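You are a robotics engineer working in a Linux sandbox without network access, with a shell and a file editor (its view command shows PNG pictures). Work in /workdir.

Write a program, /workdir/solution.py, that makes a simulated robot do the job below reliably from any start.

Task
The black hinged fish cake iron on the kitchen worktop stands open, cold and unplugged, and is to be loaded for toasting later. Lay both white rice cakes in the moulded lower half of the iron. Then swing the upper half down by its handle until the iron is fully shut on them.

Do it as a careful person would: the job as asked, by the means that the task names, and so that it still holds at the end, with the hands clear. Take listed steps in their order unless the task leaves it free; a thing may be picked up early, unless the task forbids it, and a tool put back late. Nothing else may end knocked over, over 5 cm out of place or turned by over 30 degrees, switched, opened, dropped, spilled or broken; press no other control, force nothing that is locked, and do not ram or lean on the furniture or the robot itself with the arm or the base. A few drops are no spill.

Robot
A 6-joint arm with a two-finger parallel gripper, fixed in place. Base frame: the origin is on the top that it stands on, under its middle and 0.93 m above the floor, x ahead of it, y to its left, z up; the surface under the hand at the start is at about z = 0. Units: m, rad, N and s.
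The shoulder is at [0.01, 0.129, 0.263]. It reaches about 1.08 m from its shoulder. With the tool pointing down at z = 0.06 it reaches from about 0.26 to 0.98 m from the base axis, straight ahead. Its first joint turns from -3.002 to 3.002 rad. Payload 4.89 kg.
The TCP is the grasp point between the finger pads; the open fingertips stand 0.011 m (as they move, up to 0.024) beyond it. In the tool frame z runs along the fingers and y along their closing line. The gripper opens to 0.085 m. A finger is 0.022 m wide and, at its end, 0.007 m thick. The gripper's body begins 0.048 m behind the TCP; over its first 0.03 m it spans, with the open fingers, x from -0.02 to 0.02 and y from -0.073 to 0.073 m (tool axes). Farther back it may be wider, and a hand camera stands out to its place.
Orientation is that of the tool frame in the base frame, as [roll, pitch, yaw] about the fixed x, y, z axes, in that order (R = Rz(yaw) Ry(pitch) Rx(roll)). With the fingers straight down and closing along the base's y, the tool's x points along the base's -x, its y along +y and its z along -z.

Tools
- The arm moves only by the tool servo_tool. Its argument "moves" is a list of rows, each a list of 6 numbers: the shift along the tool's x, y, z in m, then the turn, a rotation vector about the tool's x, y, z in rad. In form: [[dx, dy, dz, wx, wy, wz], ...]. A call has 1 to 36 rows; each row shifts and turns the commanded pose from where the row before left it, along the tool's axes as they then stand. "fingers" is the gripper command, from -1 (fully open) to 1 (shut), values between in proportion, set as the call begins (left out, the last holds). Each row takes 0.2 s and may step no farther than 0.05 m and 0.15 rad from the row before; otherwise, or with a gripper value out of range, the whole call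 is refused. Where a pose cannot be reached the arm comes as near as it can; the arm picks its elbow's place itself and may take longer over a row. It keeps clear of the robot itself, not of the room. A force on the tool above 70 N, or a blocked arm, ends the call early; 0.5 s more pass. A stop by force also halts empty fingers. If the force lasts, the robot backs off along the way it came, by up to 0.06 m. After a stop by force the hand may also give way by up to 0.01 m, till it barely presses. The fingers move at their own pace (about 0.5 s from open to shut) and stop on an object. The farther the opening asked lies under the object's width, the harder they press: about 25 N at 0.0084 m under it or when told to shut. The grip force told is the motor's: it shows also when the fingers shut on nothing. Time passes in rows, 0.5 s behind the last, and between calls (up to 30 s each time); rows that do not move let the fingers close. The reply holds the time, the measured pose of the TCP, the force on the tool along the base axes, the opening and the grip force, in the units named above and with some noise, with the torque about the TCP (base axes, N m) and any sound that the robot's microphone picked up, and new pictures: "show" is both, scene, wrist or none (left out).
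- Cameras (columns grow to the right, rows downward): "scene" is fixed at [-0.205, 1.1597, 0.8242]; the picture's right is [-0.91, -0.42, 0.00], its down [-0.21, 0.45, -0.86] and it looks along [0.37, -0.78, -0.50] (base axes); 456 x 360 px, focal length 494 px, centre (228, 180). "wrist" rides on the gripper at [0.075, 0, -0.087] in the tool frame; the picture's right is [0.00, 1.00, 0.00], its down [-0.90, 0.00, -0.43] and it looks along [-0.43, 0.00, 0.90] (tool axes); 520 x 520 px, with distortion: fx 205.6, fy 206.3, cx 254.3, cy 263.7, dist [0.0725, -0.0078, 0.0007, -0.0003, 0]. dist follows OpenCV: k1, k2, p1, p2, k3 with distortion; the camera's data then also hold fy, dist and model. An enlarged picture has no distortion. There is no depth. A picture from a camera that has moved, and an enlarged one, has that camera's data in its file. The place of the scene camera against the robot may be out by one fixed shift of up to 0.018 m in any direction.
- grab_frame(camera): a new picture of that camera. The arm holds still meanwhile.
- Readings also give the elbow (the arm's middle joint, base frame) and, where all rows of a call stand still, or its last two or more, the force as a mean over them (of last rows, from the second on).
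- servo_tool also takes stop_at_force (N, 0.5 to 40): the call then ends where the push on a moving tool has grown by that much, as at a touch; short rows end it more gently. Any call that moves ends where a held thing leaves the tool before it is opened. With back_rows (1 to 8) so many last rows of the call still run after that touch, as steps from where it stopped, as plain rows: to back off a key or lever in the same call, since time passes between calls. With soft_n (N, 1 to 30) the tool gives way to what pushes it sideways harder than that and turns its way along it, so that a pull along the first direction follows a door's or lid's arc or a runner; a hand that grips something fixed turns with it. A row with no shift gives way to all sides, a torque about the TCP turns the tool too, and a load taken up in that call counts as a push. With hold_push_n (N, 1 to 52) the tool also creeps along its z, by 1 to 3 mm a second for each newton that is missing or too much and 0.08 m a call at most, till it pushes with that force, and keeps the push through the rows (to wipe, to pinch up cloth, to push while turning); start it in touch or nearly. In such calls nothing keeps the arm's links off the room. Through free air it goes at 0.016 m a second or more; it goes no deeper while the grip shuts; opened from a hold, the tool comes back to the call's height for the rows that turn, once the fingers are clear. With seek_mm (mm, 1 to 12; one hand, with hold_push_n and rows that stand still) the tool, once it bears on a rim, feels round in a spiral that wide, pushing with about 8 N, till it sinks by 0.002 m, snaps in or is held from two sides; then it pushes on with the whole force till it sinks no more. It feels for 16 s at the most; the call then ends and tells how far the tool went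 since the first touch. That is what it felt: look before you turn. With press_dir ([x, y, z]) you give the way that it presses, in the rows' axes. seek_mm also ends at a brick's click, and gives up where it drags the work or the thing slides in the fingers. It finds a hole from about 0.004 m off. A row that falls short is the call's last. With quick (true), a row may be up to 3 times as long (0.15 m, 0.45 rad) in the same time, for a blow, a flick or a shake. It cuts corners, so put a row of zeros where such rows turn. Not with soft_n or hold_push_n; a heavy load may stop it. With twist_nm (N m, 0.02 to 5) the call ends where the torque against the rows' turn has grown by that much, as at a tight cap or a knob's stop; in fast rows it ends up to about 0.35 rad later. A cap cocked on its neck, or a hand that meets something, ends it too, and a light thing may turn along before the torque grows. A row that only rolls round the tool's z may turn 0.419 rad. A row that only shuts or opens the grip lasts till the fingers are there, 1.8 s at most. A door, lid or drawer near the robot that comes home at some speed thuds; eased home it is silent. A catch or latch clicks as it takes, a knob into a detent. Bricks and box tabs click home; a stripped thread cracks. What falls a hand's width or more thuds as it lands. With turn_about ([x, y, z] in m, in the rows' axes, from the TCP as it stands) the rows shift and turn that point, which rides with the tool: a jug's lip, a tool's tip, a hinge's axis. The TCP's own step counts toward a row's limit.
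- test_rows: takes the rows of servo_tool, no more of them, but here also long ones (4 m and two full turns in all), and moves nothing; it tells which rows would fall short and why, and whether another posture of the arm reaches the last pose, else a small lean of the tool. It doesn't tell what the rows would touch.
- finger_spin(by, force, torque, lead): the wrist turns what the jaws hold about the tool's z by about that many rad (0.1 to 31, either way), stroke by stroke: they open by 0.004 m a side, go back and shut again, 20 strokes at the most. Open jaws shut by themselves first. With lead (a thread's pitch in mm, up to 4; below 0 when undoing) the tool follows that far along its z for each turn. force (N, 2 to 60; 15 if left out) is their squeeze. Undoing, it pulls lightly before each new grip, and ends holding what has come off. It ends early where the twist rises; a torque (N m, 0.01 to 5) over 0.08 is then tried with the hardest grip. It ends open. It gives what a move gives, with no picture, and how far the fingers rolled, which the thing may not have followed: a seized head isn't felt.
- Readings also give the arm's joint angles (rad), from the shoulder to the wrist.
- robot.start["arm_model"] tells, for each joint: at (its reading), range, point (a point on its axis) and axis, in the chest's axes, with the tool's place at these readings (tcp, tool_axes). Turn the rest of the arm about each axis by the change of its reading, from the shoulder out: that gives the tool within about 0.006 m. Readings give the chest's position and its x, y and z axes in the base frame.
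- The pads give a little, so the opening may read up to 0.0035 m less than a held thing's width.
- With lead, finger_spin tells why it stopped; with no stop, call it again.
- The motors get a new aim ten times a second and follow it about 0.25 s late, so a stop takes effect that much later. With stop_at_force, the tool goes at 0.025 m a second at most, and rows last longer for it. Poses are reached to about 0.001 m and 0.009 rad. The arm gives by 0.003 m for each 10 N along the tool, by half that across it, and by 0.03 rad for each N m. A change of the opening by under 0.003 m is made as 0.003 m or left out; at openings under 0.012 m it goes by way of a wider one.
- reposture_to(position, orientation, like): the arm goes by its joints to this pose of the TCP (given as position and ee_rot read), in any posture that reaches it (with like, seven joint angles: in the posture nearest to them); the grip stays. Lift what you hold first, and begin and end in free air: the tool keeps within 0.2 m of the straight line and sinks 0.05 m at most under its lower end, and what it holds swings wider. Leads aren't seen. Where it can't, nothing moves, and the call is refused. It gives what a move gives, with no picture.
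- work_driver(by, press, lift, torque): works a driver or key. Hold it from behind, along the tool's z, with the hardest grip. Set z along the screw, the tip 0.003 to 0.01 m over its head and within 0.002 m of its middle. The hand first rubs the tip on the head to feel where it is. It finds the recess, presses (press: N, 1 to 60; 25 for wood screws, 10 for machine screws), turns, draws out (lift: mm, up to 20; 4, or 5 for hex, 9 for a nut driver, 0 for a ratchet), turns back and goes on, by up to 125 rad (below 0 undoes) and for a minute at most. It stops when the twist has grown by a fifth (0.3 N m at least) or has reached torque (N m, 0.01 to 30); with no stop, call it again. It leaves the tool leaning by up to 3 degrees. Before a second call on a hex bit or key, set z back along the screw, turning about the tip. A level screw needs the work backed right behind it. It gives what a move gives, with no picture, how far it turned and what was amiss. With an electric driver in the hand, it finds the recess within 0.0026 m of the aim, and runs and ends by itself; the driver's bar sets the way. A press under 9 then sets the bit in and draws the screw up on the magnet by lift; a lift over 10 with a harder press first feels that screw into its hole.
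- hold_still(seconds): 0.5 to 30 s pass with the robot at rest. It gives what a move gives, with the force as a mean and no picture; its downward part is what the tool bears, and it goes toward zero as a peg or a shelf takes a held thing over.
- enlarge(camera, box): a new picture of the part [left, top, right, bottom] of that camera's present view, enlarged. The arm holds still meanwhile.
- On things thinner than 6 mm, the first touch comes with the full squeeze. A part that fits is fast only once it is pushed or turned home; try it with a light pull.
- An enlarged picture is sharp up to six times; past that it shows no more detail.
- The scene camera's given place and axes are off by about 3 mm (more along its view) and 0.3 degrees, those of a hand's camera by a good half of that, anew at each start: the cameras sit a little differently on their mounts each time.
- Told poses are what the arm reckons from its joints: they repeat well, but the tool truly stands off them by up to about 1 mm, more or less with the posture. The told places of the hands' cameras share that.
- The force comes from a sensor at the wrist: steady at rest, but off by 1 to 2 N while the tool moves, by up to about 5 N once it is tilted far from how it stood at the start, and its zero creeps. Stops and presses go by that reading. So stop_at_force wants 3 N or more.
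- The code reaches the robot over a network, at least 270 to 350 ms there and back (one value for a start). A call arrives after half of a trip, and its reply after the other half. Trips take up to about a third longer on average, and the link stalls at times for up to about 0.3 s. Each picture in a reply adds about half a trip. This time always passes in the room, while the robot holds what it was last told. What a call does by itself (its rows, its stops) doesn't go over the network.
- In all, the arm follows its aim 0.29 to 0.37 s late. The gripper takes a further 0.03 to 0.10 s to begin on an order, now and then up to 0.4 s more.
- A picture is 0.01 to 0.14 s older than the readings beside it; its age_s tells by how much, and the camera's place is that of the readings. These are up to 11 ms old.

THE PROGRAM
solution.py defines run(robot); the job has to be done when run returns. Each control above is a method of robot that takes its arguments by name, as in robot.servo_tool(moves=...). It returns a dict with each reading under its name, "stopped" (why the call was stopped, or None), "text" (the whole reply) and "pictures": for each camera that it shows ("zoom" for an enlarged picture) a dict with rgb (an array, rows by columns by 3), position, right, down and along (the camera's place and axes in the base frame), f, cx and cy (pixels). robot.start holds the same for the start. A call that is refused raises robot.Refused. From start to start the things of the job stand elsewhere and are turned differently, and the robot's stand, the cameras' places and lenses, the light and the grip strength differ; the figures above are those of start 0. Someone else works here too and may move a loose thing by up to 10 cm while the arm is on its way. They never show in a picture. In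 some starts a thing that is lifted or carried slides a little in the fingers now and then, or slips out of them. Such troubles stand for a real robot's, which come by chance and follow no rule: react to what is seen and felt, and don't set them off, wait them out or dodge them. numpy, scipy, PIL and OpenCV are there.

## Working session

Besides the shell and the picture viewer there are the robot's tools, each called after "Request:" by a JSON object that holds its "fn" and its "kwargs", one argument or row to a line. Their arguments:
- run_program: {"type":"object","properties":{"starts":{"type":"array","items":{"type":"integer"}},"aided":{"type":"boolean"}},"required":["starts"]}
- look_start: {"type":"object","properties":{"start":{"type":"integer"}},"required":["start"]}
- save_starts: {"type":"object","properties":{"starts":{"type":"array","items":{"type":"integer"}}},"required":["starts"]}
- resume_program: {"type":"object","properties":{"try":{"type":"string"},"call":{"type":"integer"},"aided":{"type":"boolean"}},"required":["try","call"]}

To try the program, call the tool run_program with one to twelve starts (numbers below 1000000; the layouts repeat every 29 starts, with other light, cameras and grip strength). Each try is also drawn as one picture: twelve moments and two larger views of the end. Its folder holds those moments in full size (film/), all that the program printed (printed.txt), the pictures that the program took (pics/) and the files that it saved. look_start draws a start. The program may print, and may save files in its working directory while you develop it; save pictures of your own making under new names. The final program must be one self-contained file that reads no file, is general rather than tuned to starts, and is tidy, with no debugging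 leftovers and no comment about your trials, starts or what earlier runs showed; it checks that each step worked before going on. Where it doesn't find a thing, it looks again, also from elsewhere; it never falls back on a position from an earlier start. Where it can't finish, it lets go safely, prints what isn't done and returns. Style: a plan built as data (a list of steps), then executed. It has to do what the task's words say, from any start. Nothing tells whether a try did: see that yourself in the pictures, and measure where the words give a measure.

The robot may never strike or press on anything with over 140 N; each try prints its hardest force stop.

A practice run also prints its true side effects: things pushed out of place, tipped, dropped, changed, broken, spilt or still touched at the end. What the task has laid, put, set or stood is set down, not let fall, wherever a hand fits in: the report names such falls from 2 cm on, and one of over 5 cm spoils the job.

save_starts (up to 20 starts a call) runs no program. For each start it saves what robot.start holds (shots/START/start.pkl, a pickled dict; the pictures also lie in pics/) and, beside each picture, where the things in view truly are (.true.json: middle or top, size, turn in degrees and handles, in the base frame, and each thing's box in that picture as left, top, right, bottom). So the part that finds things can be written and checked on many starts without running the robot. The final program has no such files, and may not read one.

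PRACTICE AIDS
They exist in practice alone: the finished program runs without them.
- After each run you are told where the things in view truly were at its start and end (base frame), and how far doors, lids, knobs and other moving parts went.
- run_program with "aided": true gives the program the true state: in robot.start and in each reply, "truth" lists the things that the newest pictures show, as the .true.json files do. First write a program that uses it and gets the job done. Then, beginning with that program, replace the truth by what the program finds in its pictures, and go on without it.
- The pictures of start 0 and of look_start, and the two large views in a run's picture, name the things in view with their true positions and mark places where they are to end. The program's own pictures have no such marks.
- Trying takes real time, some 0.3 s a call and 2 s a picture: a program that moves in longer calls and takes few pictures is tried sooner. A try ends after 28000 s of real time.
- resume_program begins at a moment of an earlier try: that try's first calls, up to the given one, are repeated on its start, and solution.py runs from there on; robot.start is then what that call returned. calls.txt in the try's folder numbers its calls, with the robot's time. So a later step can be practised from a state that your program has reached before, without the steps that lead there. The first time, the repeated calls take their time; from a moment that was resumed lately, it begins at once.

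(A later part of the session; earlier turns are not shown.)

Request:
{"fn": "run_program", "kwargs": {
  "starts": [11]
}}

```text
start 11: the program crashed; ended at 5 s after 3 calls; force stops 0; side effects: none; picture: runs/016_start11/film.png
truly, at the start (base frame, m): rice cake middle [0.387, 0.363, 0.008], turned -142.0 degrees; fish cake iron top [0.247, 0.29, 0.038], turned -135.0 degrees; rice cake middle [0.293, 0.456, 0.008], turned 160.0 degrees; fish cake iron lid middle [0.333, 0.205, 0.168], turned to 100.0 degrees (shut 0.0, open 100.0); fish cake iron bake button middle [0.129, 0.323, 0.042], slid to -0.0 (shut 0.0, open 0.003)
truly, at the end (base frame, m): rice cake middle [0.387, 0.363, 0.008], turned -142.0 degrees; fish cake iron top [0.247, 0.29, 0.038], turned -135.0 degrees; rice cake middle [0.293, 0.456, 0.008], turned 160.0 degrees; fish cake iron lid middle [0.333, 0.205, 0.168], turned to 100.0 degrees (shut 0.0, open 100.0); kettle lid middle [0.504, 0.306, 0.174], turned -135.0 degrees; fish cake iron middle [0.24, 0.297, 0.035], turned -135.0 degrees; electric kettle middle [0.5, 0.302, 0.092], turned -135.0 degrees; kettle base cord middle [0.516, 0.418, 0.008]; fish cake iron bake button middle [0.129, 0.323, 0.042], slid to -0.0 (shut 0.0, open 0.003); fish cake iron cord middle [0.4, 0.215, 0.03]; electric kettle switch middle [0.556, 0.358, 0.029], turned to 0.1 degrees (shut 0.0, open 18.0); kettle base middle [0.504, 0.306, 0.006], turned -135.0 degrees; fish cake iron plug middle [0.445, 0.177, 0.015], turned -135.0 degrees; kettle base plug middle [0.626, 0.322, 0.01], turned 45.0 degrees; toaster oven door middle [0.364, 0.05, 0.123], turned to -0.0 degrees (shut 0.0, open 88.0)
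truly, parts that move: fish cake iron lid turns from 0 (shut) to 100 (open) degrees: 100 at the start, 100 to 100 on the way, 100 at the end; fish cake iron bake button slides from 0 (shut) to 3 (open) mm: -0 at the start, -0 to -0 on the way, -0 at the end; electric kettle switch turns from 0 (shut) to 18 (open) degrees: 0.1 at the start, 0.1 to 0.1 on the way, 0.1 at the end; toaster oven door turns from 0 (shut) to 88 (open) degrees: -0 at the start, -0 to -0 on the way, -0 at the end
Traceback (most recent call last):
  File "solution.py", line 1348, in run
    job.travel([T], 0.054)
    ~~~~~~~~~~^^^^^^^^^^^^
  File "solution.py", line 1068, in travel
    raise Trouble("there is no clear way for the arm")
<run_path>.Trouble: there is no clear way for the arm
```

```bash
cd /workdir && cat build.sh bexp.sh && wc -l parts/*.py && cat parts/a_head.py parts/b_arm.py
```

```text
cd /workdir/parts; cat a_head.py b_arm.py c_see.py d_plan.py e_job.py z_dev.py > ../solution.py; python -m py_compile ../solution.py
cd /workdir/parts; cat a_head.py b_arm.py c_see.py d_plan.py e_job.py z_dev.py $1 > ../solution.py; echo "$2" >> ../solution.py; python -m py_compile ../solution.py
  138 parts/a_head.py
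  157 parts/b_arm.py
  387 parts/c_see.py
  353 parts/d_plan.py
  250 parts/e_job.py
   49 parts/exp1.py
   25 parts/exp2.py
   19 parts/exp3.py
   65 parts/exp4.py
   15 parts/exp5.py
   52 parts/z_dev.py
 1510 total
"""Lay two rice cakes in the open fish cake iron, then shut it by its handle.

Poses are 4 x 4 matrices in the base frame. The iron's own frame lies on the
worktop under the middle of the mould: x to the iron's front, y along its hinge.
A cake's frame has x along its length, y along its width, z through it.
"""
import contextlib
import copy
import functools
import itertools
from collections import namedtuple

import cv2
import numpy as np
from scipy import ndimage
from scipy.spatial import ConvexHull
from scipy.spatial.transform import Rotation

X, Y, Z = np.eye(3)
CUBE = np.array(list(itertools.product((-1, 0, 1), repeat=3)))

# Shapes and sizes of the things (m).
CAKE_HALF = np.array([0.030, 0.020, 0.008])
CAKE_ROUNDING = 0.003
MOULD_FLOOR = 0.038
MOULD_HALF = 0.070
FISH_X = 0.034                                # the two fish lie this far before and behind the middle
MARKS = np.array([[0.1085, -0.0710, 0.041],    # red lamp
                  [0.1085, -0.0560, 0.041],    # green lamp
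                  [0.1075, 0.0600, 0.045]])    # label on the button
HINGE = np.array([-0.095, 0.0, 0.070])
HANDLE = np.array([0.218, 0.0, 0.012])        # the bar's middle, in the lid's frame
HANDLE_RADIUS = 0.007
FULL_OPENING = 0.085


class Trouble(Exception):
    """A step did not work out this time."""


def require(condition, complaint):
    if not condition:
        raise Trouble(complaint)


# ---------------------------------------------------------------- geometry

def pose(position=(0, 0, 0), axes=np.eye(3)):
    result = np.eye(4)
    result[:3, :3], result[:3, 3] = axes, position
    return result


def turn(axis, angle):
    return cv2.Rodrigues(np.asarray(axis, float) * angle)[0]


def turn_vector(axes):
    return Rotation.from_matrix(axes).as_rotvec()


def unit(v):
    return v / np.linalg.norm(v, axis=-1, keepdims=True)


def carry(frame, points):
    """Points given in a frame, in the frame's parent."""
    return np.asarray(points) @ frame[:3, :3].T + frame[:3, 3]


def local(frame, points):
    return (np.asarray(points) - frame[:3, 3]) @ frame[:3, :3]


def shifted(frame, shift):
    return pose(frame[:3, 3] + shift, frame[:3, :3])


def gap(a, b):
    """Distance and angle between two poses."""
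    return (np.linalg.norm(a[:3, 3] - b[:3, 3]),
            np.linalg.norm(turn_vector(a[:3, :3].T @ b[:3, :3])))


def line(a, b, step, angle_step=0.12):
    """Poses on the straight way from a (left out) to b."""
    distance, angle = gap(a, b)
    count = max(1, int(np.ceil(max(distance / step, angle / angle_step))))
    spin = turn_vector(a[:3, :3].T @ b[:3, :3])
    return [pose(a[:3, 3] + t * (b[:3, 3] - a[:3, 3]), a[:3, :3] @ turn(spin, t))
            for t in np.arange(1, count + 1) / count]


class Box(namedtuple("Box", "frame half rounding", defaults=(0.0,))):
    @classmethod
    def spanning(cls, frame, x, y, z, rounding=0.0):
        low, high = np.array([x, y, z], float).T
        return cls(frame @ pose((low + high) / 2), (high - low) / 2, rounding)

    def distance(self, points):
        beyond = np.abs(local(self.frame, points)) - self.half
        return np.linalg.norm(np.maximum(beyond, 0), axis=-1) + np.minimum(beyond.max(-1), 0)


def cake_box(cake):
    return Box(cake, CAKE_HALF, CAKE_ROUNDING)


def underside(cake):
    return cake[2, 3] - np.abs(cake[2, :3]) @ CAKE_HALF


def is_laid(iron, cake):
    """Whether a cake lies flat on the mould's floor, in its front or its rear half."""
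    corners = local(iron, carry(cake, CUBE * (CAKE_HALF - CAKE_ROUNDING)))
    flat = abs(cake[2, 2]) > np.cos(np.radians(9)) and abs(underside(cake) - MOULD_FLOOR) < 0.007
    in_one_half = corners[:, 0].min() > -0.012 or corners[:, 0].max() < 0.012
    return flat and in_one_half and np.abs(corners[:, :2]).max() < MOULD_HALF + 0.002


def lid_frame(iron, angle):
    return iron @ pose(HINGE, turn(Y, -angle))


def iron_solids(iron, angle):
    """Boxes that enclose the iron, with its lid at this angle."""
    lid, inner, outer = lid_frame(iron, angle), MOULD_HALF, 0.090
    return [
        Box.spanning(iron, (-0.105, 0.125), (-0.1, 0.1), (0, MOULD_FLOOR)),
        Box.spanning(iron, (outer, 0.125), (-0.1, 0.1), (0, 0.046)),
        Box.spanning(iron, (inner, outer), (-outer, outer), (0, 0.066)),
        Box.spanning(iron, (-0.105, -inner), (-outer, outer), (0, 0.070)),
        Box.spanning(iron, (-outer, outer), (inner, outer), (0, 0.066)),
        Box.spanning(iron, (-outer, outer), (-outer, -inner), (0, 0.066)),
        Box.spanning(lid, (0.0, 0.188), (-0.1, 0.1), (-0.004, 0.030)),
        Box.spanning(lid, (0.188, 0.226), (-0.052, 0.052), (0.005, 0.019)),
    ]


# ---------------------------------------------------------------- the robot

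def tip_reach(opening):
    """How far the fingertips stand beyond the TCP; they swing on links."""
    return np.sqrt(0.0575 ** 2 - (opening / 2 - 0.0057) ** 2) - 0.033


def finger_command(opening):
    return float(np.clip(1 - 2 * opening / FULL_OPENING, -1, 1))


@functools.lru_cache(maxsize=32)
def hand_balls(opening):
    """The gripper and its camera as rows of (x, y, z, radius) in the tool frame."""
    tip, half = tip_reach(opening), opening / 2
    finger = [(x, half + 0.004, tip - back, 0.004)
              for x in (-0.008, 0, 0.008) for back in (0.004, 0.011, 0.018)]
    finger += [(x, half + out, tip - back, radius) for x in (-0.006, 0.006)
               for out, back, radius in ((0.006, 0.026, 0.007), (0.010, 0.036, 0.009),
                                         (0.022, 0.050, 0.010))]
    finger += [(x, y, z, 0.012) for x in (-0.008, 0.008)
               for y, z in ((0.047 + half / 3, -0.060), (0.050 + half / 5, -0.080),
                            (0.015 + half / 2, -0.050))]
    body = [(0, 0, -0.075, 0.028), (0, 0, -0.105, 0.044), (0, 0, -0.145, 0.046),
            (0.050, 0, -0.120, 0.022), (0.080, 0, -0.098, 0.032)]
    return np.array(finger + [(x, -y, z, r) for x, y, z, r in finger] + body)


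class Kinematics:
    def __init__(self, start):
        model = start["arm_model"]
        chest = pose(start["chest position"], np.transpose(start["chest axes"]))
        self.used = [i for i, axis in enumerate(model["axis"]) if np.any(axis)]
        self.zero = np.array(model["at"])[self.used]
        self.low, self.high = np.array(model["range"])[self.used].T
        points = carry(chest, np.array(model["point"])[self.used])
        axes = unit(np.array(model["axis"])[self.used]) @ chest[:3, :3].T
        self.lines = np.stack([np.c_[points, np.ones(len(points))], np.c_[axes, np.zeros(len(axes))]], -1)
        self.twists = np.zeros((len(axes), 4, 4))
        self.twists[:, :3, :3] = np.cross(np.eye(3), axes[:, None])
        self.twists[:, :3, 3] = np.cross(points, axes)
        tool_axes = Rotation.from_matrix(np.transpose(model["tool_axes"])).as_matrix()
        self.tool = chest @ pose(model["tcp"], tool_axes)

    def forward(self, joints):
        """The tool's pose, and a point and the direction of each joint's axis."""
        angles = (joints - self.zero)[:, None, None]
        spins = np.eye(4) + np.sin(angles) * self.twists + (1 - np.cos(angles)) * self.twists @ self.twists
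        frames = np.array(list(itertools.accumulate(spins, np.matmul)))
        lines = frames @ self.lines
        return frames[-1] @ self.tool, lines[:, :3, 0], lines[:, :3, 1]

    def inverse(self, target, joints):
        """Joint angles for a tool pose, in the posture of the given ones; or None."""
        joints = np.array(joints)
        for _ in range(25):
            tool, points, axes = self.forward(joints)
            error = np.concatenate([target[:3, 3] - tool[:3, 3],
                                    cv2.Rodrigues(target[:3, :3] @ tool[:3, :3].T)[0][:, 0]])
            if np.abs(error).max() < 1e-4:
                joints[-1] = (joints[-1] + np.pi) % (2 * np.pi) - np.pi
                inside = (joints > self.low + 0.05) & (joints < self.high - 0.05)
                return joints if inside.all() else None
            jacobian = np.hstack([np.cross(axes, tool[:3, 3] - points), axes]).T
            step = np.linalg.solve(jacobian.T @ jacobian + 1e-6 * np.eye(len(joints)), jacobian.T @ error)
            joints += step / max(1, np.abs(step[:-1]).max() / 0.5)
        return None

    def link_balls(self, joints):
        """The forearm and the wrist as rows of (x, y, z, radius)."""
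        tool, points, axes = self.forward(joints)
        elbow, first, second = points[2:5]
        centre = second + axes[4] * ((tool[:3, 3] - second) @ axes[4])
        links = [(elbow, first, 0.066, 14), (first, second, 0.056, 6), (second, centre, 0.056, 5),
                 (centre, centre + 0.07 * tool[:3, 2], 0.052, 4)]
        return np.vstack([[*a, radius] + np.outer(np.arange(count) / (count - 1), [*(b - a), 0])
                          for a, b, radius, count in links])


class Arm:
    """Moves the robot through lists of tool poses and keeps its latest readings."""

    def __init__(self, robot):
        self.robot = robot
        self.kinematics = Kinematics(robot.start)
        self.reading = robot.start
        self.aim = self.tool

    @property
    def tool(self):
        axes = Rotation.from_euler("xyz", self.reading["ee_rot"]).as_matrix()
        return pose(self.reading["position"], axes)

    @property
    def joints(self):
        return np.array(self.reading["joint angles"])[self.kinematics.used]

    @property
    def opening(self):
        return self.reading["width"]

    @property
    def squeeze(self):
        return self.reading["grip_force"]

    def rows(self, poses):
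        steps = [np.linalg.inv(a) @ b for a, b in zip([self.aim] + poses, poses)]
        return [np.r_[s[:3, 3], turn_vector(s[:3, :3])].tolist() for s in steps]

    def can_follow(self, poses):
        sparse = poses[::-int(np.ceil(len(poses) / 36))][::-1]
        return "fall short" not in self.robot.test_rows(moves=self.rows(sparse))["text"]

    def follow(self, poses, **options):
        """Go through the poses; False if a touch, a loss or a limit ended the move early."""
        poses = line(self.aim, poses[0], 0.048, 0.14) + poses[1:]
        for first in range(0, len(poses), 36):
            part = poses[first:first + 36]
            self.reading = self.robot.servo_tool(moves=self.rows(part), **options)
            distance, angle = gap(self.tool, part[-1])
            log("follow", len(part), options, np.round([distance, angle], 4), self.reading["text"])
            on_aim = not self.reading["stopped"] and distance < 0.0025 and angle < 0.02
            self.aim = part[-1] if on_aim else self.tool
            if self.reading["stopped"] or distance > 0.01 or angle > 0.06:
                return False
        return True

    def straight(self, target, step=0.02, **options):
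        return self.follow(line(self.aim, target, step), **options)

    def set_fingers(self, opening):
        self.reading = self.robot.servo_tool(moves=[[0.0] * 6] * 4,
                                             fingers=finger_command(opening))
        log("fingers", round(opening, 4), self.reading["text"])
        if self.reading["stopped"]:
            self.reading = self.robot.hold_still(seconds=0.5)
            self.aim = self.tool

    def view(self, camera="wrist"):
        picture = self.robot.grab_frame(camera=camera)["pictures"][camera]
        return View(picture, self.body())

    def close_up(self, camera, view, middle, half):
        """An enlarged view of a place, of which this camera has just given a whole view."""
        size = np.array(view.light.shape[::-1])
        reach = np.minimum(half / view.pixel_size(middle) * size / size.min(), size / 2)
        centre = np.clip(np.nan_to_num(view.pixels(middle)), reach, size - reach)
        box = np.r_[centre - reach, centre + reach].astype(int).tolist()
        return View(self.robot.enlarge(camera=camera, box=box)["pictures"]["zoom"], self.body())

    def body(self):
        """The hand and the forearm as balls, where they now are."""
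        hand = hand_balls(self.opening)
        return np.vstack([np.c_[carry(self.tool, hand[:, :3]), hand[:, 3]],
                          self.kinematics.link_balls(self.joints)])
```

```bash
cd /workdir && cat parts/c_see.py
```

```text
# ---------------------------------------------------------------- seeing

class View:
    """One picture with its camera. What the robot's own body hides reads as NaN."""

    def __init__(self, picture, body):
        self.eye = np.asarray(picture["position"], float)
        self.axes = np.array([picture[name] for name in ("right", "down", "along")], float)
        self.focal = np.array([picture["f"], picture.get("fy", picture["f"])])
        self.middle = np.array([picture["cx"], picture["cy"]]) - 0.5
        self.distortion = picture.get("dist", np.zeros(5))
        self.rgb = cv2.GaussianBlur(np.asarray(picture["rgb"], np.float32), (0, 0), 0.7)
        self.light = np.sqrt(self.rgb.mean(2) + 4)
        self.light /= np.percentile(self.light, 99)
        self.light[self.covered_by(body)] = np.nan

    def covered_by(self, balls):
        rows, columns = self.light.shape
        pixels = np.mgrid[:columns:2, :rows:2].T.astype(float) + 0.5
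        flat = cv2.undistortPoints(((pixels - self.middle) / self.focal).reshape(-1, 1, 2),
                                   np.eye(3), np.asarray(self.distortion, float))
        rays = unit(np.c_[flat[:, 0], np.ones(len(flat))]) @ self.axes
        covered = np.zeros(len(rays), bool)
        for centre, radius in zip(balls[:, :3] - self.eye, balls[:, 3] + 0.002):
            if centre @ centre > radius ** 2:
                covered |= rays @ centre > np.sqrt(centre @ centre - radius ** 2)
        return covered.reshape(pixels.shape[:2]).repeat(2, 0).repeat(2, 1)[:rows, :columns]

    def pixel_size(self, point):
        return max((point - self.eye) @ self.axes[2], 0.05) / self.focal[0]

    def pixels(self, points):
        x, y, z = np.moveaxis((points - self.eye) @ self.axes.T, -1, 0)
        z = np.where((z > 0.005) & (np.hypot(x, y) < 2.4 * z), z, np.nan)
        x, y = x / z, y / z
        k1, k2, p1, p2, k3 = self.distortion
        r2 = x * x + y * y
        gain = 1 + r2 * (k1 + r2 * (k2 + r2 * k3))
        bent = np.stack([x * gain + 2 * p1 * x * y + p2 * (r2 + 2 * x * x),
                         y * gain + 2 * p2 * x * y + p1 * (r2 + 2 * y * y)], -1)
        return self.middle + self.focal * bent

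    def sample(self, points, image=None):
        """The picture's values (by default its lightness, white being 1) at points in space."""
        columns, rows = np.moveaxis(np.nan_to_num(self.pixels(points), nan=-9), -1, 0)
        return ndimage.map_coordinates(self.light if image is None else image, [rows, columns],
                                       order=1, cval=np.nan)

    def blocked(self, points, solids):
        """Which points lie behind or in one of the boxes."""
        hidden = np.zeros(len(points), bool)
        for box in solids:
            eye = local(box.frame, self.eye)
            ray = local(box.frame, points) - eye + 1e-9
            planes = np.array([(-box.half - eye) / ray, (box.half - eye) / ray])
            enters, leaves = planes.min(0).max(1), planes.max(0).min(1)
            hidden |= (enters < leaves) & (enters < 0.99) & (leaves > 0)
        return hidden


class Grid:
    """A square raster over the worktop."""

    def __init__(self, middle, half, cell):
        self.cell = cell
        steps = np.arange(-half, half, cell)
        self.corner = np.asarray(middle[:2]) - half
        self.xy = np.stack(np.meshgrid(middle[0] + steps, middle[1] + steps, indexing="ij"), -1)

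    def points(self, height):
        return np.dstack([self.xy, np.full(self.xy.shape[:2], height)])

    def lookup(self, image, points):
        return ndimage.map_coordinates(image, ((points[:, :2] - self.corner) / self.cell).T,
                                       order=1, mode="nearest")

    def around(self, image, offsets):
        """For each offset (m), the image as read that far from every cell."""
        steps = np.round(np.asarray(offsets)[:, :2] / self.cell).astype(int)
        pad, size = np.abs(steps).max(), len(image)
        padded = np.pad(image, pad, constant_values=np.nan)
        return np.array([padded[pad + i:pad + i + size, pad + j:pad + j + size] for i, j in steps])

    def peaks(self, score, apart, count):
        """Cells of the highest local maxima."""
        score = np.nan_to_num(score, nan=-np.inf)
        top = np.isfinite(score) & (score == ndimage.maximum_filter(score, int(apart / self.cell) * 2 + 1))
        return sorted(map(tuple, np.argwhere(top)), key=lambda cell: -score[cell])[:count]


def known_mean(values, axis=0, share=0.5):
    """The mean of what is not NaN; NaN where less than that share is known."""
    known = np.isfinite(values).sum(axis)
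    mean = np.nansum(values, axis) / np.maximum(known, 1)
    return np.where(known >= share * values.shape[axis], mean, np.nan)


def silhouette(box, eye, spacing):
    """Points on the outline of a rounded box as seen from a place, and their outward normals."""
    inner, seen_from = box.half - box.rounding, local(box.frame, eye)
    points, normals = [np.zeros((0, 3))], [np.zeros((0, 3))]
    for k, (a, b) in itertools.product(range(3), itertools.product((-1, 1), repeat=2)):
        i, j = (k + 1) % 3, (k + 2) % 3
        if (a * seen_from[i] > inner[i]) == (b * seen_from[j] > inner[j]):
            continue
        count = int(round(2 * inner[k] / spacing))
        edge = np.zeros((count, 3))
        edge[:, i], edge[:, j] = a * inner[i], b * inner[j]
        edge[:, k] = inner[k] * ((2 * np.arange(count) + 1) / max(count, 1) - 1)
        normal = unit(np.cross(np.eye(3)[k], edge - seen_from))
        normal *= np.sign((normal * edge).sum(1))[:, None]
        points.append(edge + box.rounding * normal)
        normals.append(normal)
    return carry(box.frame, np.vstack(points)), np.vstack(normals) @ box.frame[:3, :3].T


def find_edges(view, points, normals, reach, pixel, sign):
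    """Offsets along the normals to the best edge, and its contrast; sign +1: lighter outside."""
    count = int(3 * reach / pixel) + 5
    offsets = np.arange(-count, count + 1) * pixel / 3
    light = view.sample(points[:, None] + offsets[:, None] * normals[:, None]) ** 2
    rise = sign * (light[:, 8:] - light[:, :-8])
    offsets = offsets[4:-4]
    best = np.nan_to_num(rise * (1 - 0.3 * (offsets / offsets[-1]) ** 2)).argmax(1)
    rows = np.arange(len(points))
    contrast = rise[rows, best] / np.fmax(light[rows, best], light[rows, best + 8])
    return offsets[best], np.where(np.isfinite(light).all(1), contrast, np.nan)


Fit = namedtuple("Fit", "frame support seen")


def fit_outline(views, frame, outline, sign, freedom, reaches):
    """Move a frame until outline(frame, view) lies on edges in all the views.

    The columns of freedom are the motions allowed (shift, turn), each of a likely size.
    The fit's support is the share of the outline in view that has an edge on it.
    """
    moved = np.zeros(freedom.shape[1])
    for reach in reaches:
        found = []
        for view in views:
            points, normals = outline(frame, view)
            slopes = np.c_[normals, np.cross(points - frame[:3, 3], normals)] @ freedom
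            pixel = view.pixel_size(frame[:3, 3])
            edges = find_edges(view, points, normals, max(reach, 2.5 * pixel), pixel, sign)
            found.append(np.column_stack([*edges, np.full(len(points), pixel), slopes]))
        found = np.vstack(found)
        whole, found = len(found), found[np.isfinite(found[:, 1])]
        if len(found) < 8:
            return Fit(frame, 0.0, 0.0)
        (offsets, contrast, pixel), slopes = found[:, :3].T, found[:, 3:]
        step = np.zeros_like(moved)
        for _ in range(4):
            miss = (offsets - slopes @ step) / (0.3 * reach)
            weights = np.clip(contrast / 0.28, 0, 1) / (1 + miss ** 2) / (0.6 * reach) ** 2
            step = np.linalg.solve(slopes.T * weights @ slopes + np.eye(len(step)),
                                   slopes.T * weights @ offsets - moved)
        moved += step
        shift, spin = np.split(freedom @ step, 2)
        frame = pose(frame[:3, 3] + shift, turn(spin, 1) @ frame[:3, :3])
    on_edge = np.clip(contrast / 0.15, 0, 1) * (np.abs(offsets - slopes @ step) < 0.0009 + 0.6 * pixel)
    return Fit(frame, on_edge.mean(), len(found) / whole)


def dark_slabs(views, count):
    """Poses at which something like the iron's base lies: dark, with lighter worktop on three sides."""
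    grid = Grid((0, 0), 1.1, 0.008)
    along_side, across = np.linspace(-0.07, 0.11, 7), np.linspace(-0.08, 0.08, 6)
    sides = [(np.array([(x, y * 0.084, 0) for x in along_side]), y * 0.03 * Y) for y in (-1, 1)]
    sides.append((np.array([(0.109, y, 0) for y in across]), 0.03 * X))
    mould = np.array(list(itertools.product(np.linspace(-0.06, 0.06, 4), repeat=2)))
    yaws = np.radians(np.arange(0, 360, 5))
    scores = np.zeros((len(yaws), *grid.xy.shape[:2]), np.float32)
    for view in views:
        low, slab, high = (view.sample(grid.points(z)).astype(np.float32) for z in (0, 0.025, 0.05))
        outside = np.maximum(low, high)
        for score, yaw in zip(scores, yaws):
            spin = turn(Z, yaw).T
            dark = known_mean(grid.around(slab, mould @ spin[:2]))
            score += np.nan_to_num(np.clip(0.5 - dark, -0.5, 0.15)) * 2
            for inner, out in sides:
                rise = (grid.around(outside, (inner + out) @ spin)
                        - np.fmax(grid.around(slab, inner @ spin), dark))
                score += np.nan_to_num(known_mean(np.clip(rise, -0.1, 0.25)))
    best = np.where(np.linalg.norm(grid.xy, axis=-1) > 0.25, scores.max(0), np.nan)
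    return [pose((*grid.xy[cell], 0), turn(Z, yaws[scores[:, cell[0], cell[1]].argmax()]))
            for cell in grid.peaks(best, 0.06, count)]


def blobs(view, grid, height, image, count):
    """The strongest small spots of an image on a level plane: places and strengths."""
    values = view.sample(grid.points(height), image)
    known = np.isfinite(values) & np.isfinite(view.sample(grid.points(height)))

    def blurred(size):
        weight = ndimage.gaussian_filter(known.astype(float), size / grid.cell)
        return ndimage.gaussian_filter(np.where(known, values, 0), size / grid.cell) / (weight + 1e-9)

    strength = np.where(known, blurred(0.003) - blurred(0.008), 0)
    found = []
    for i, j in grid.peaks(strength, 0.008, count):
        patch = np.s_[max(i - 10, 0):i + 11, max(j - 10, 0):j + 11]
        weight = np.maximum(strength[patch] - 0.5 * strength[i, j], 0) + 1e-12
        found.append((np.tensordot(weight, grid.xy[patch], 2) / weight.sum(), strength[i, j]))
    return found


def iron_by_marks(view, near, within):
    """The iron's pose from its red lamp, green lamp and white label; None if they don't show."""
    grid = Grid(near, within + 0.14, 0.001)
    red, green = view.rgb[..., 0], view.rgb[..., 1]
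    redness = (red - green) / (red + green + 20)
    candidates = [[blob for blob in blobs(view, grid, mark[2], image, count) if blob[1] > least]
                  for mark, image, count, least in
                  zip(MARKS, (redness, -redness, view.light), (15, 15, 60), (0.03, 0.03, 0.04))]
    model = MARKS[:, :2] - MARKS[:, :2].mean(0)
    best, best_strength = None, 0
    for at_red, at_green in itertools.product(*candidates[:2]):
        if np.linalg.norm(at_red[0] - at_green[0]) > 0.02:
            continue
        for at_label in candidates[2]:
            places, strengths = zip(at_red, at_green, at_label)
            centred = places - np.mean(places, 0)
            yaw = np.angle(np.vdot(model @ (1, 1j), centred @ (1, 1j)))
            spin = turn(Z, yaw)
            miss = np.linalg.norm(model @ spin[:2, :2].T - centred, axis=1).max()
            if miss < 0.003 and np.prod(strengths) > best_strength:
                origin = np.r_[np.mean(places, 0) - spin[:2, :2] @ MARKS[:, :2].mean(0), 0]
                if np.linalg.norm(origin[:2] - near[:2]) < within:
                    best, best_strength = pose(origin, spin), np.prod(strengths)
                    log("marks", np.round(strengths, 3), np.round(miss, 4), iron_error(best))
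    return best


def lid_angle_in(views, iron):
    """The lid's angle at which its outline and handle lie best on edges, and how well they do."""
    angles, scores = np.radians(np.arange(-4, 112, 0.5)), []
    for angle in angles:
        lid = lid_frame(iron, angle)
        shell = Box.spanning(lid, (0.008, 0.184), (-0.095, 0.095), (0.0, 0.022), 0.008)
        bar = Box(lid @ pose(HANDLE), HANDLE_RADIUS + np.array([0, 0.034, 0]) + 1e-4, HANDLE_RADIUS)
        parts = []
        for box, others in ((shell, []), (bar, [shell])):
            contrasts = []
            for view in views:
                points, normals = silhouette(box, view.eye, 0.006)
                inner, outer = (view.sample(points + side * 0.002 * normals) for side in (-1, 1))
                keep = (local(lid, points)[:, 0] > 0.04) & ~view.blocked(points, others)
                contrasts.append((np.abs(np.log(outer / inner)))[keep])
            contrasts = np.clip(np.concatenate(contrasts) / 0.15, 0, 1)
            parts.append(np.nan_to_num(contrasts, nan=0.25).mean() if len(contrasts) else 0.25)
        scores.append(np.mean(parts))
    scores = ndimage.gaussian_filter1d(np.array(scores), 1.0)
    return angles[scores.argmax()], scores.max()


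def cake_seeds(views, middle, half, count):
    """Places where something of a cake's size is lighter than what is around it."""
    grid = Grid(middle, half, 0.004)
    angles = np.linspace(0, 2 * np.pi, 16, endpoint=False)
    ring = np.c_[np.cos(angles), np.sin(angles)]
    heights, scores = (0.012, 0.03, 0.05, 0.07), []
    for height in heights:
        responses = []
        for view in views:
            light = view.sample(grid.points(height))
            core = grid.around(light, np.vstack([0.009 * ring[::2], [(0, 0)]])).min(0)
            rise = np.clip(core - grid.around(light, 0.044 * ring), -0.05, 0.25)
            responses.append(known_mean(rise) * np.clip(core, 0, 0.9) ** 2)
        scores.append(np.nansum(responses, 0))
    best = ndimage.gaussian_filter(np.max(scores, 0), 1.0)
    return [np.r_[grid.xy[cell], heights[np.argmax([score[cell] for score in scores])]]
            for cell in grid.peaks(best, 0.016, count) if best[cell] > 0.02]


def cake_outline(solids):
    def outline(cake, view):
        points, normals = silhouette(cake_box(cake), view.eye, 0.005)
        keep = ~view.blocked(points, solids)
        return points[keep], normals[keep]
    return outline


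def is_white(views, cake):
    """Whether a cake at this pose would be evenly light and colourless."""
    spots = carry(cake, np.array(list(itertools.product((-1, 0, 1), (-1, 0, 1), (0,)))) * CAKE_HALF * 0.5)
    lights, tints = [], []
    for view in views:
        light = view.sample(spots)
        if np.isfinite(light).sum() >= 5:
            colour = [np.nanmean(view.sample(spots, view.rgb[..., k])) for k in range(3)]
            lights.append(np.nanpercentile(light, 25))
            tints.append(1 - min(colour) / max(colour))
    return bool(lights) and np.median(lights) > 0.72 and np.median(tints) < 0.3


def fit_cake(views, guess, solids, flat):
    """Fit a cake's pose. A flat fit keeps the guess's height and tilt."""
    freedom = np.diag([0.02, 0.02, 0.01, 0.15, 0.15, 0.5])[:, [0, 1, 5] if flat else slice(None)]
    return fit_outline(views, guess, cake_outline(solids), -1, freedom,
                       (0.012, 0.009, 0.006, 0.004, 0.003, 0.003))


def resting_height(iron, position):
    """The height of the middle of a cake that lies flat at this place."""
    in_mould = np.abs(local(iron, position)[:2]).max() < MOULD_HALF
    return CAKE_HALF[2] + (MOULD_FLOOR if in_mould else 0)


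def cake_at(views, seed, iron, solids):
    """The best fit near a seed: lying flat if that explains the views, else in any attitude."""
    def quality(fit):
        return fit.support * min(1, 0.4 + fit.seen)

    spins = [turn(Z, yaw) for yaw in np.radians(np.arange(0, 180, 30))]
    level = np.r_[seed[:2], resting_height(iron, seed)]
    best = max((fit_cake(views, pose(level, spin), solids, True) for spin in spins), key=quality)
    if best.support < 0.9 and len(views) > 1:
        attitudes = [turn(axis, np.radians(angle)) for axis, angle in
                     ((X, 0), (X, 90), (X, 40), (X, -40), (Y, 30), (Y, -30), (Y, 90))]
        free = max((fit_cake(views, pose(seed, spin @ attitude), solids, False)
                    for spin in spins for attitude in attitudes), key=quality)
        free = max(free, fit_cake(views, free.frame, solids, False), key=quality)
        if quality(free) > quality(best) + 0.1:
            best = free
    return best._replace(support=quality(best))


def slide_in(view, tool, load):
    """How far a held cake is seen to have slid between the pads; it may have pivoted there too."""
    freedom = np.kron(np.eye(2), tool[:3, :3]) * [0.01, 0.002, 0.005, 0.08, 0.15, 0.12]
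    held = tool @ load
    fits = [fit_outline([view], pose(held[:3, 3], turn(tool[:3, 1], pivot) @ held[:3, :3]),
                        cake_outline([]), -1, freedom, (0.012, 0.008, 0.005, 0.003, 0.002))
            for pivot in np.radians([0, 25, -25])]
    fit = max(fits, key=lambda fit: fit.support - 0.1 * gap(fit.frame, held)[1])
    log("in hand", np.round(fit[1:], 2), "slide", (fit.frame[:3, 3] - held[:3, 3]).round(4), cake_words(IRON0, fit.frame), np.round([f.support for f in fits], 2))
    return (fit.frame[:3, 3] - held[:3, 3]) * (fit.support > 0.6)


def find_cakes(views, room, count=2):
    """Poses of up to count cakes in and around the iron, the surest first."""
    iron, middle, half = room.iron, room.iron[:3, 3], 0.45
    solids = [box._replace(half=box.half - 0.002) for box in room.solids]
    fits = []
    for seed in cake_seeds(views, middle, half, count + 5):
        if sum(fit.support > 0.82 for fit in fits) >= count:
            break
        if any(cake_box(fit.frame).distance(seed) < 0.003 for fit in fits):
            continue
        fit = cake_at(views, seed, iron, solids)
        log("cake fit", np.round(local(iron, seed), 3), np.round(local(iron, fit.frame[:3, 3]), 4), np.round(fit[1:], 2), is_white(views, fit.frame))
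        if fit.support > 0.68 and is_white(views, fit.frame):
            fits.append(fit)
    cakes = []
    for fit in sorted(fits, key=lambda fit: -fit.support):
        if all(cake_box(cake).distance(fit.frame[:3, 3]) > 0.005 for cake in cakes):
            cakes.append(fit.frame)
    return cakes[:count]


class Clutter:
    """Dark things on the worktop other than the iron: thick ones count as tall, thin as cords."""

    TALL, CORD = 0.19, 0.007

    def __init__(self, views, iron, cakes):
        self.grid = grid = Grid(iron[:3, 3], 0.6, 0.002)
        floor = grid.points(0.002)
        inside = local(iron, floor)
        off_iron = Box.spanning(np.eye(4), (-0.16, 0.125), (-0.1, 0.1), (-1, 1)).distance(inside)
        beside = (off_iron > 0.02) & (off_iron < 0.08) & (np.abs(inside[..., 0]) < 0.08)
        lights = np.array([view.sample(floor) for view in views])
        lights /= np.array([np.nanmedian(light[beside]) for light in lights])[:, None, None]
        shaded = [off_iron < 0.022] + [cake_box(cake).distance(floor) < 0.014 for cake in cakes]
        dark = (np.fmax.reduce(lights) < 0.68) & ~np.any(shaded, axis=0)
        disc = cv2.getStructuringElement(cv2.MORPH_ELLIPSE, (9, 9))
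        thick = cv2.morphologyEx(dark.astype(np.uint8), cv2.MORPH_OPEN, disc) > 0
        self.layers = [(grid.cell * ndimage.distance_transform_edt(~mask), height)
                       for mask, height in ((thick, self.TALL), (dark, self.CORD)) if mask.any()]

    def distance(self, points):
        return np.min([np.hypot(self.grid.lookup(beside, points), np.maximum(points[:, 2] - top, 0))
                       for beside, top in self.layers] + [np.ones(len(points))], axis=0)
```

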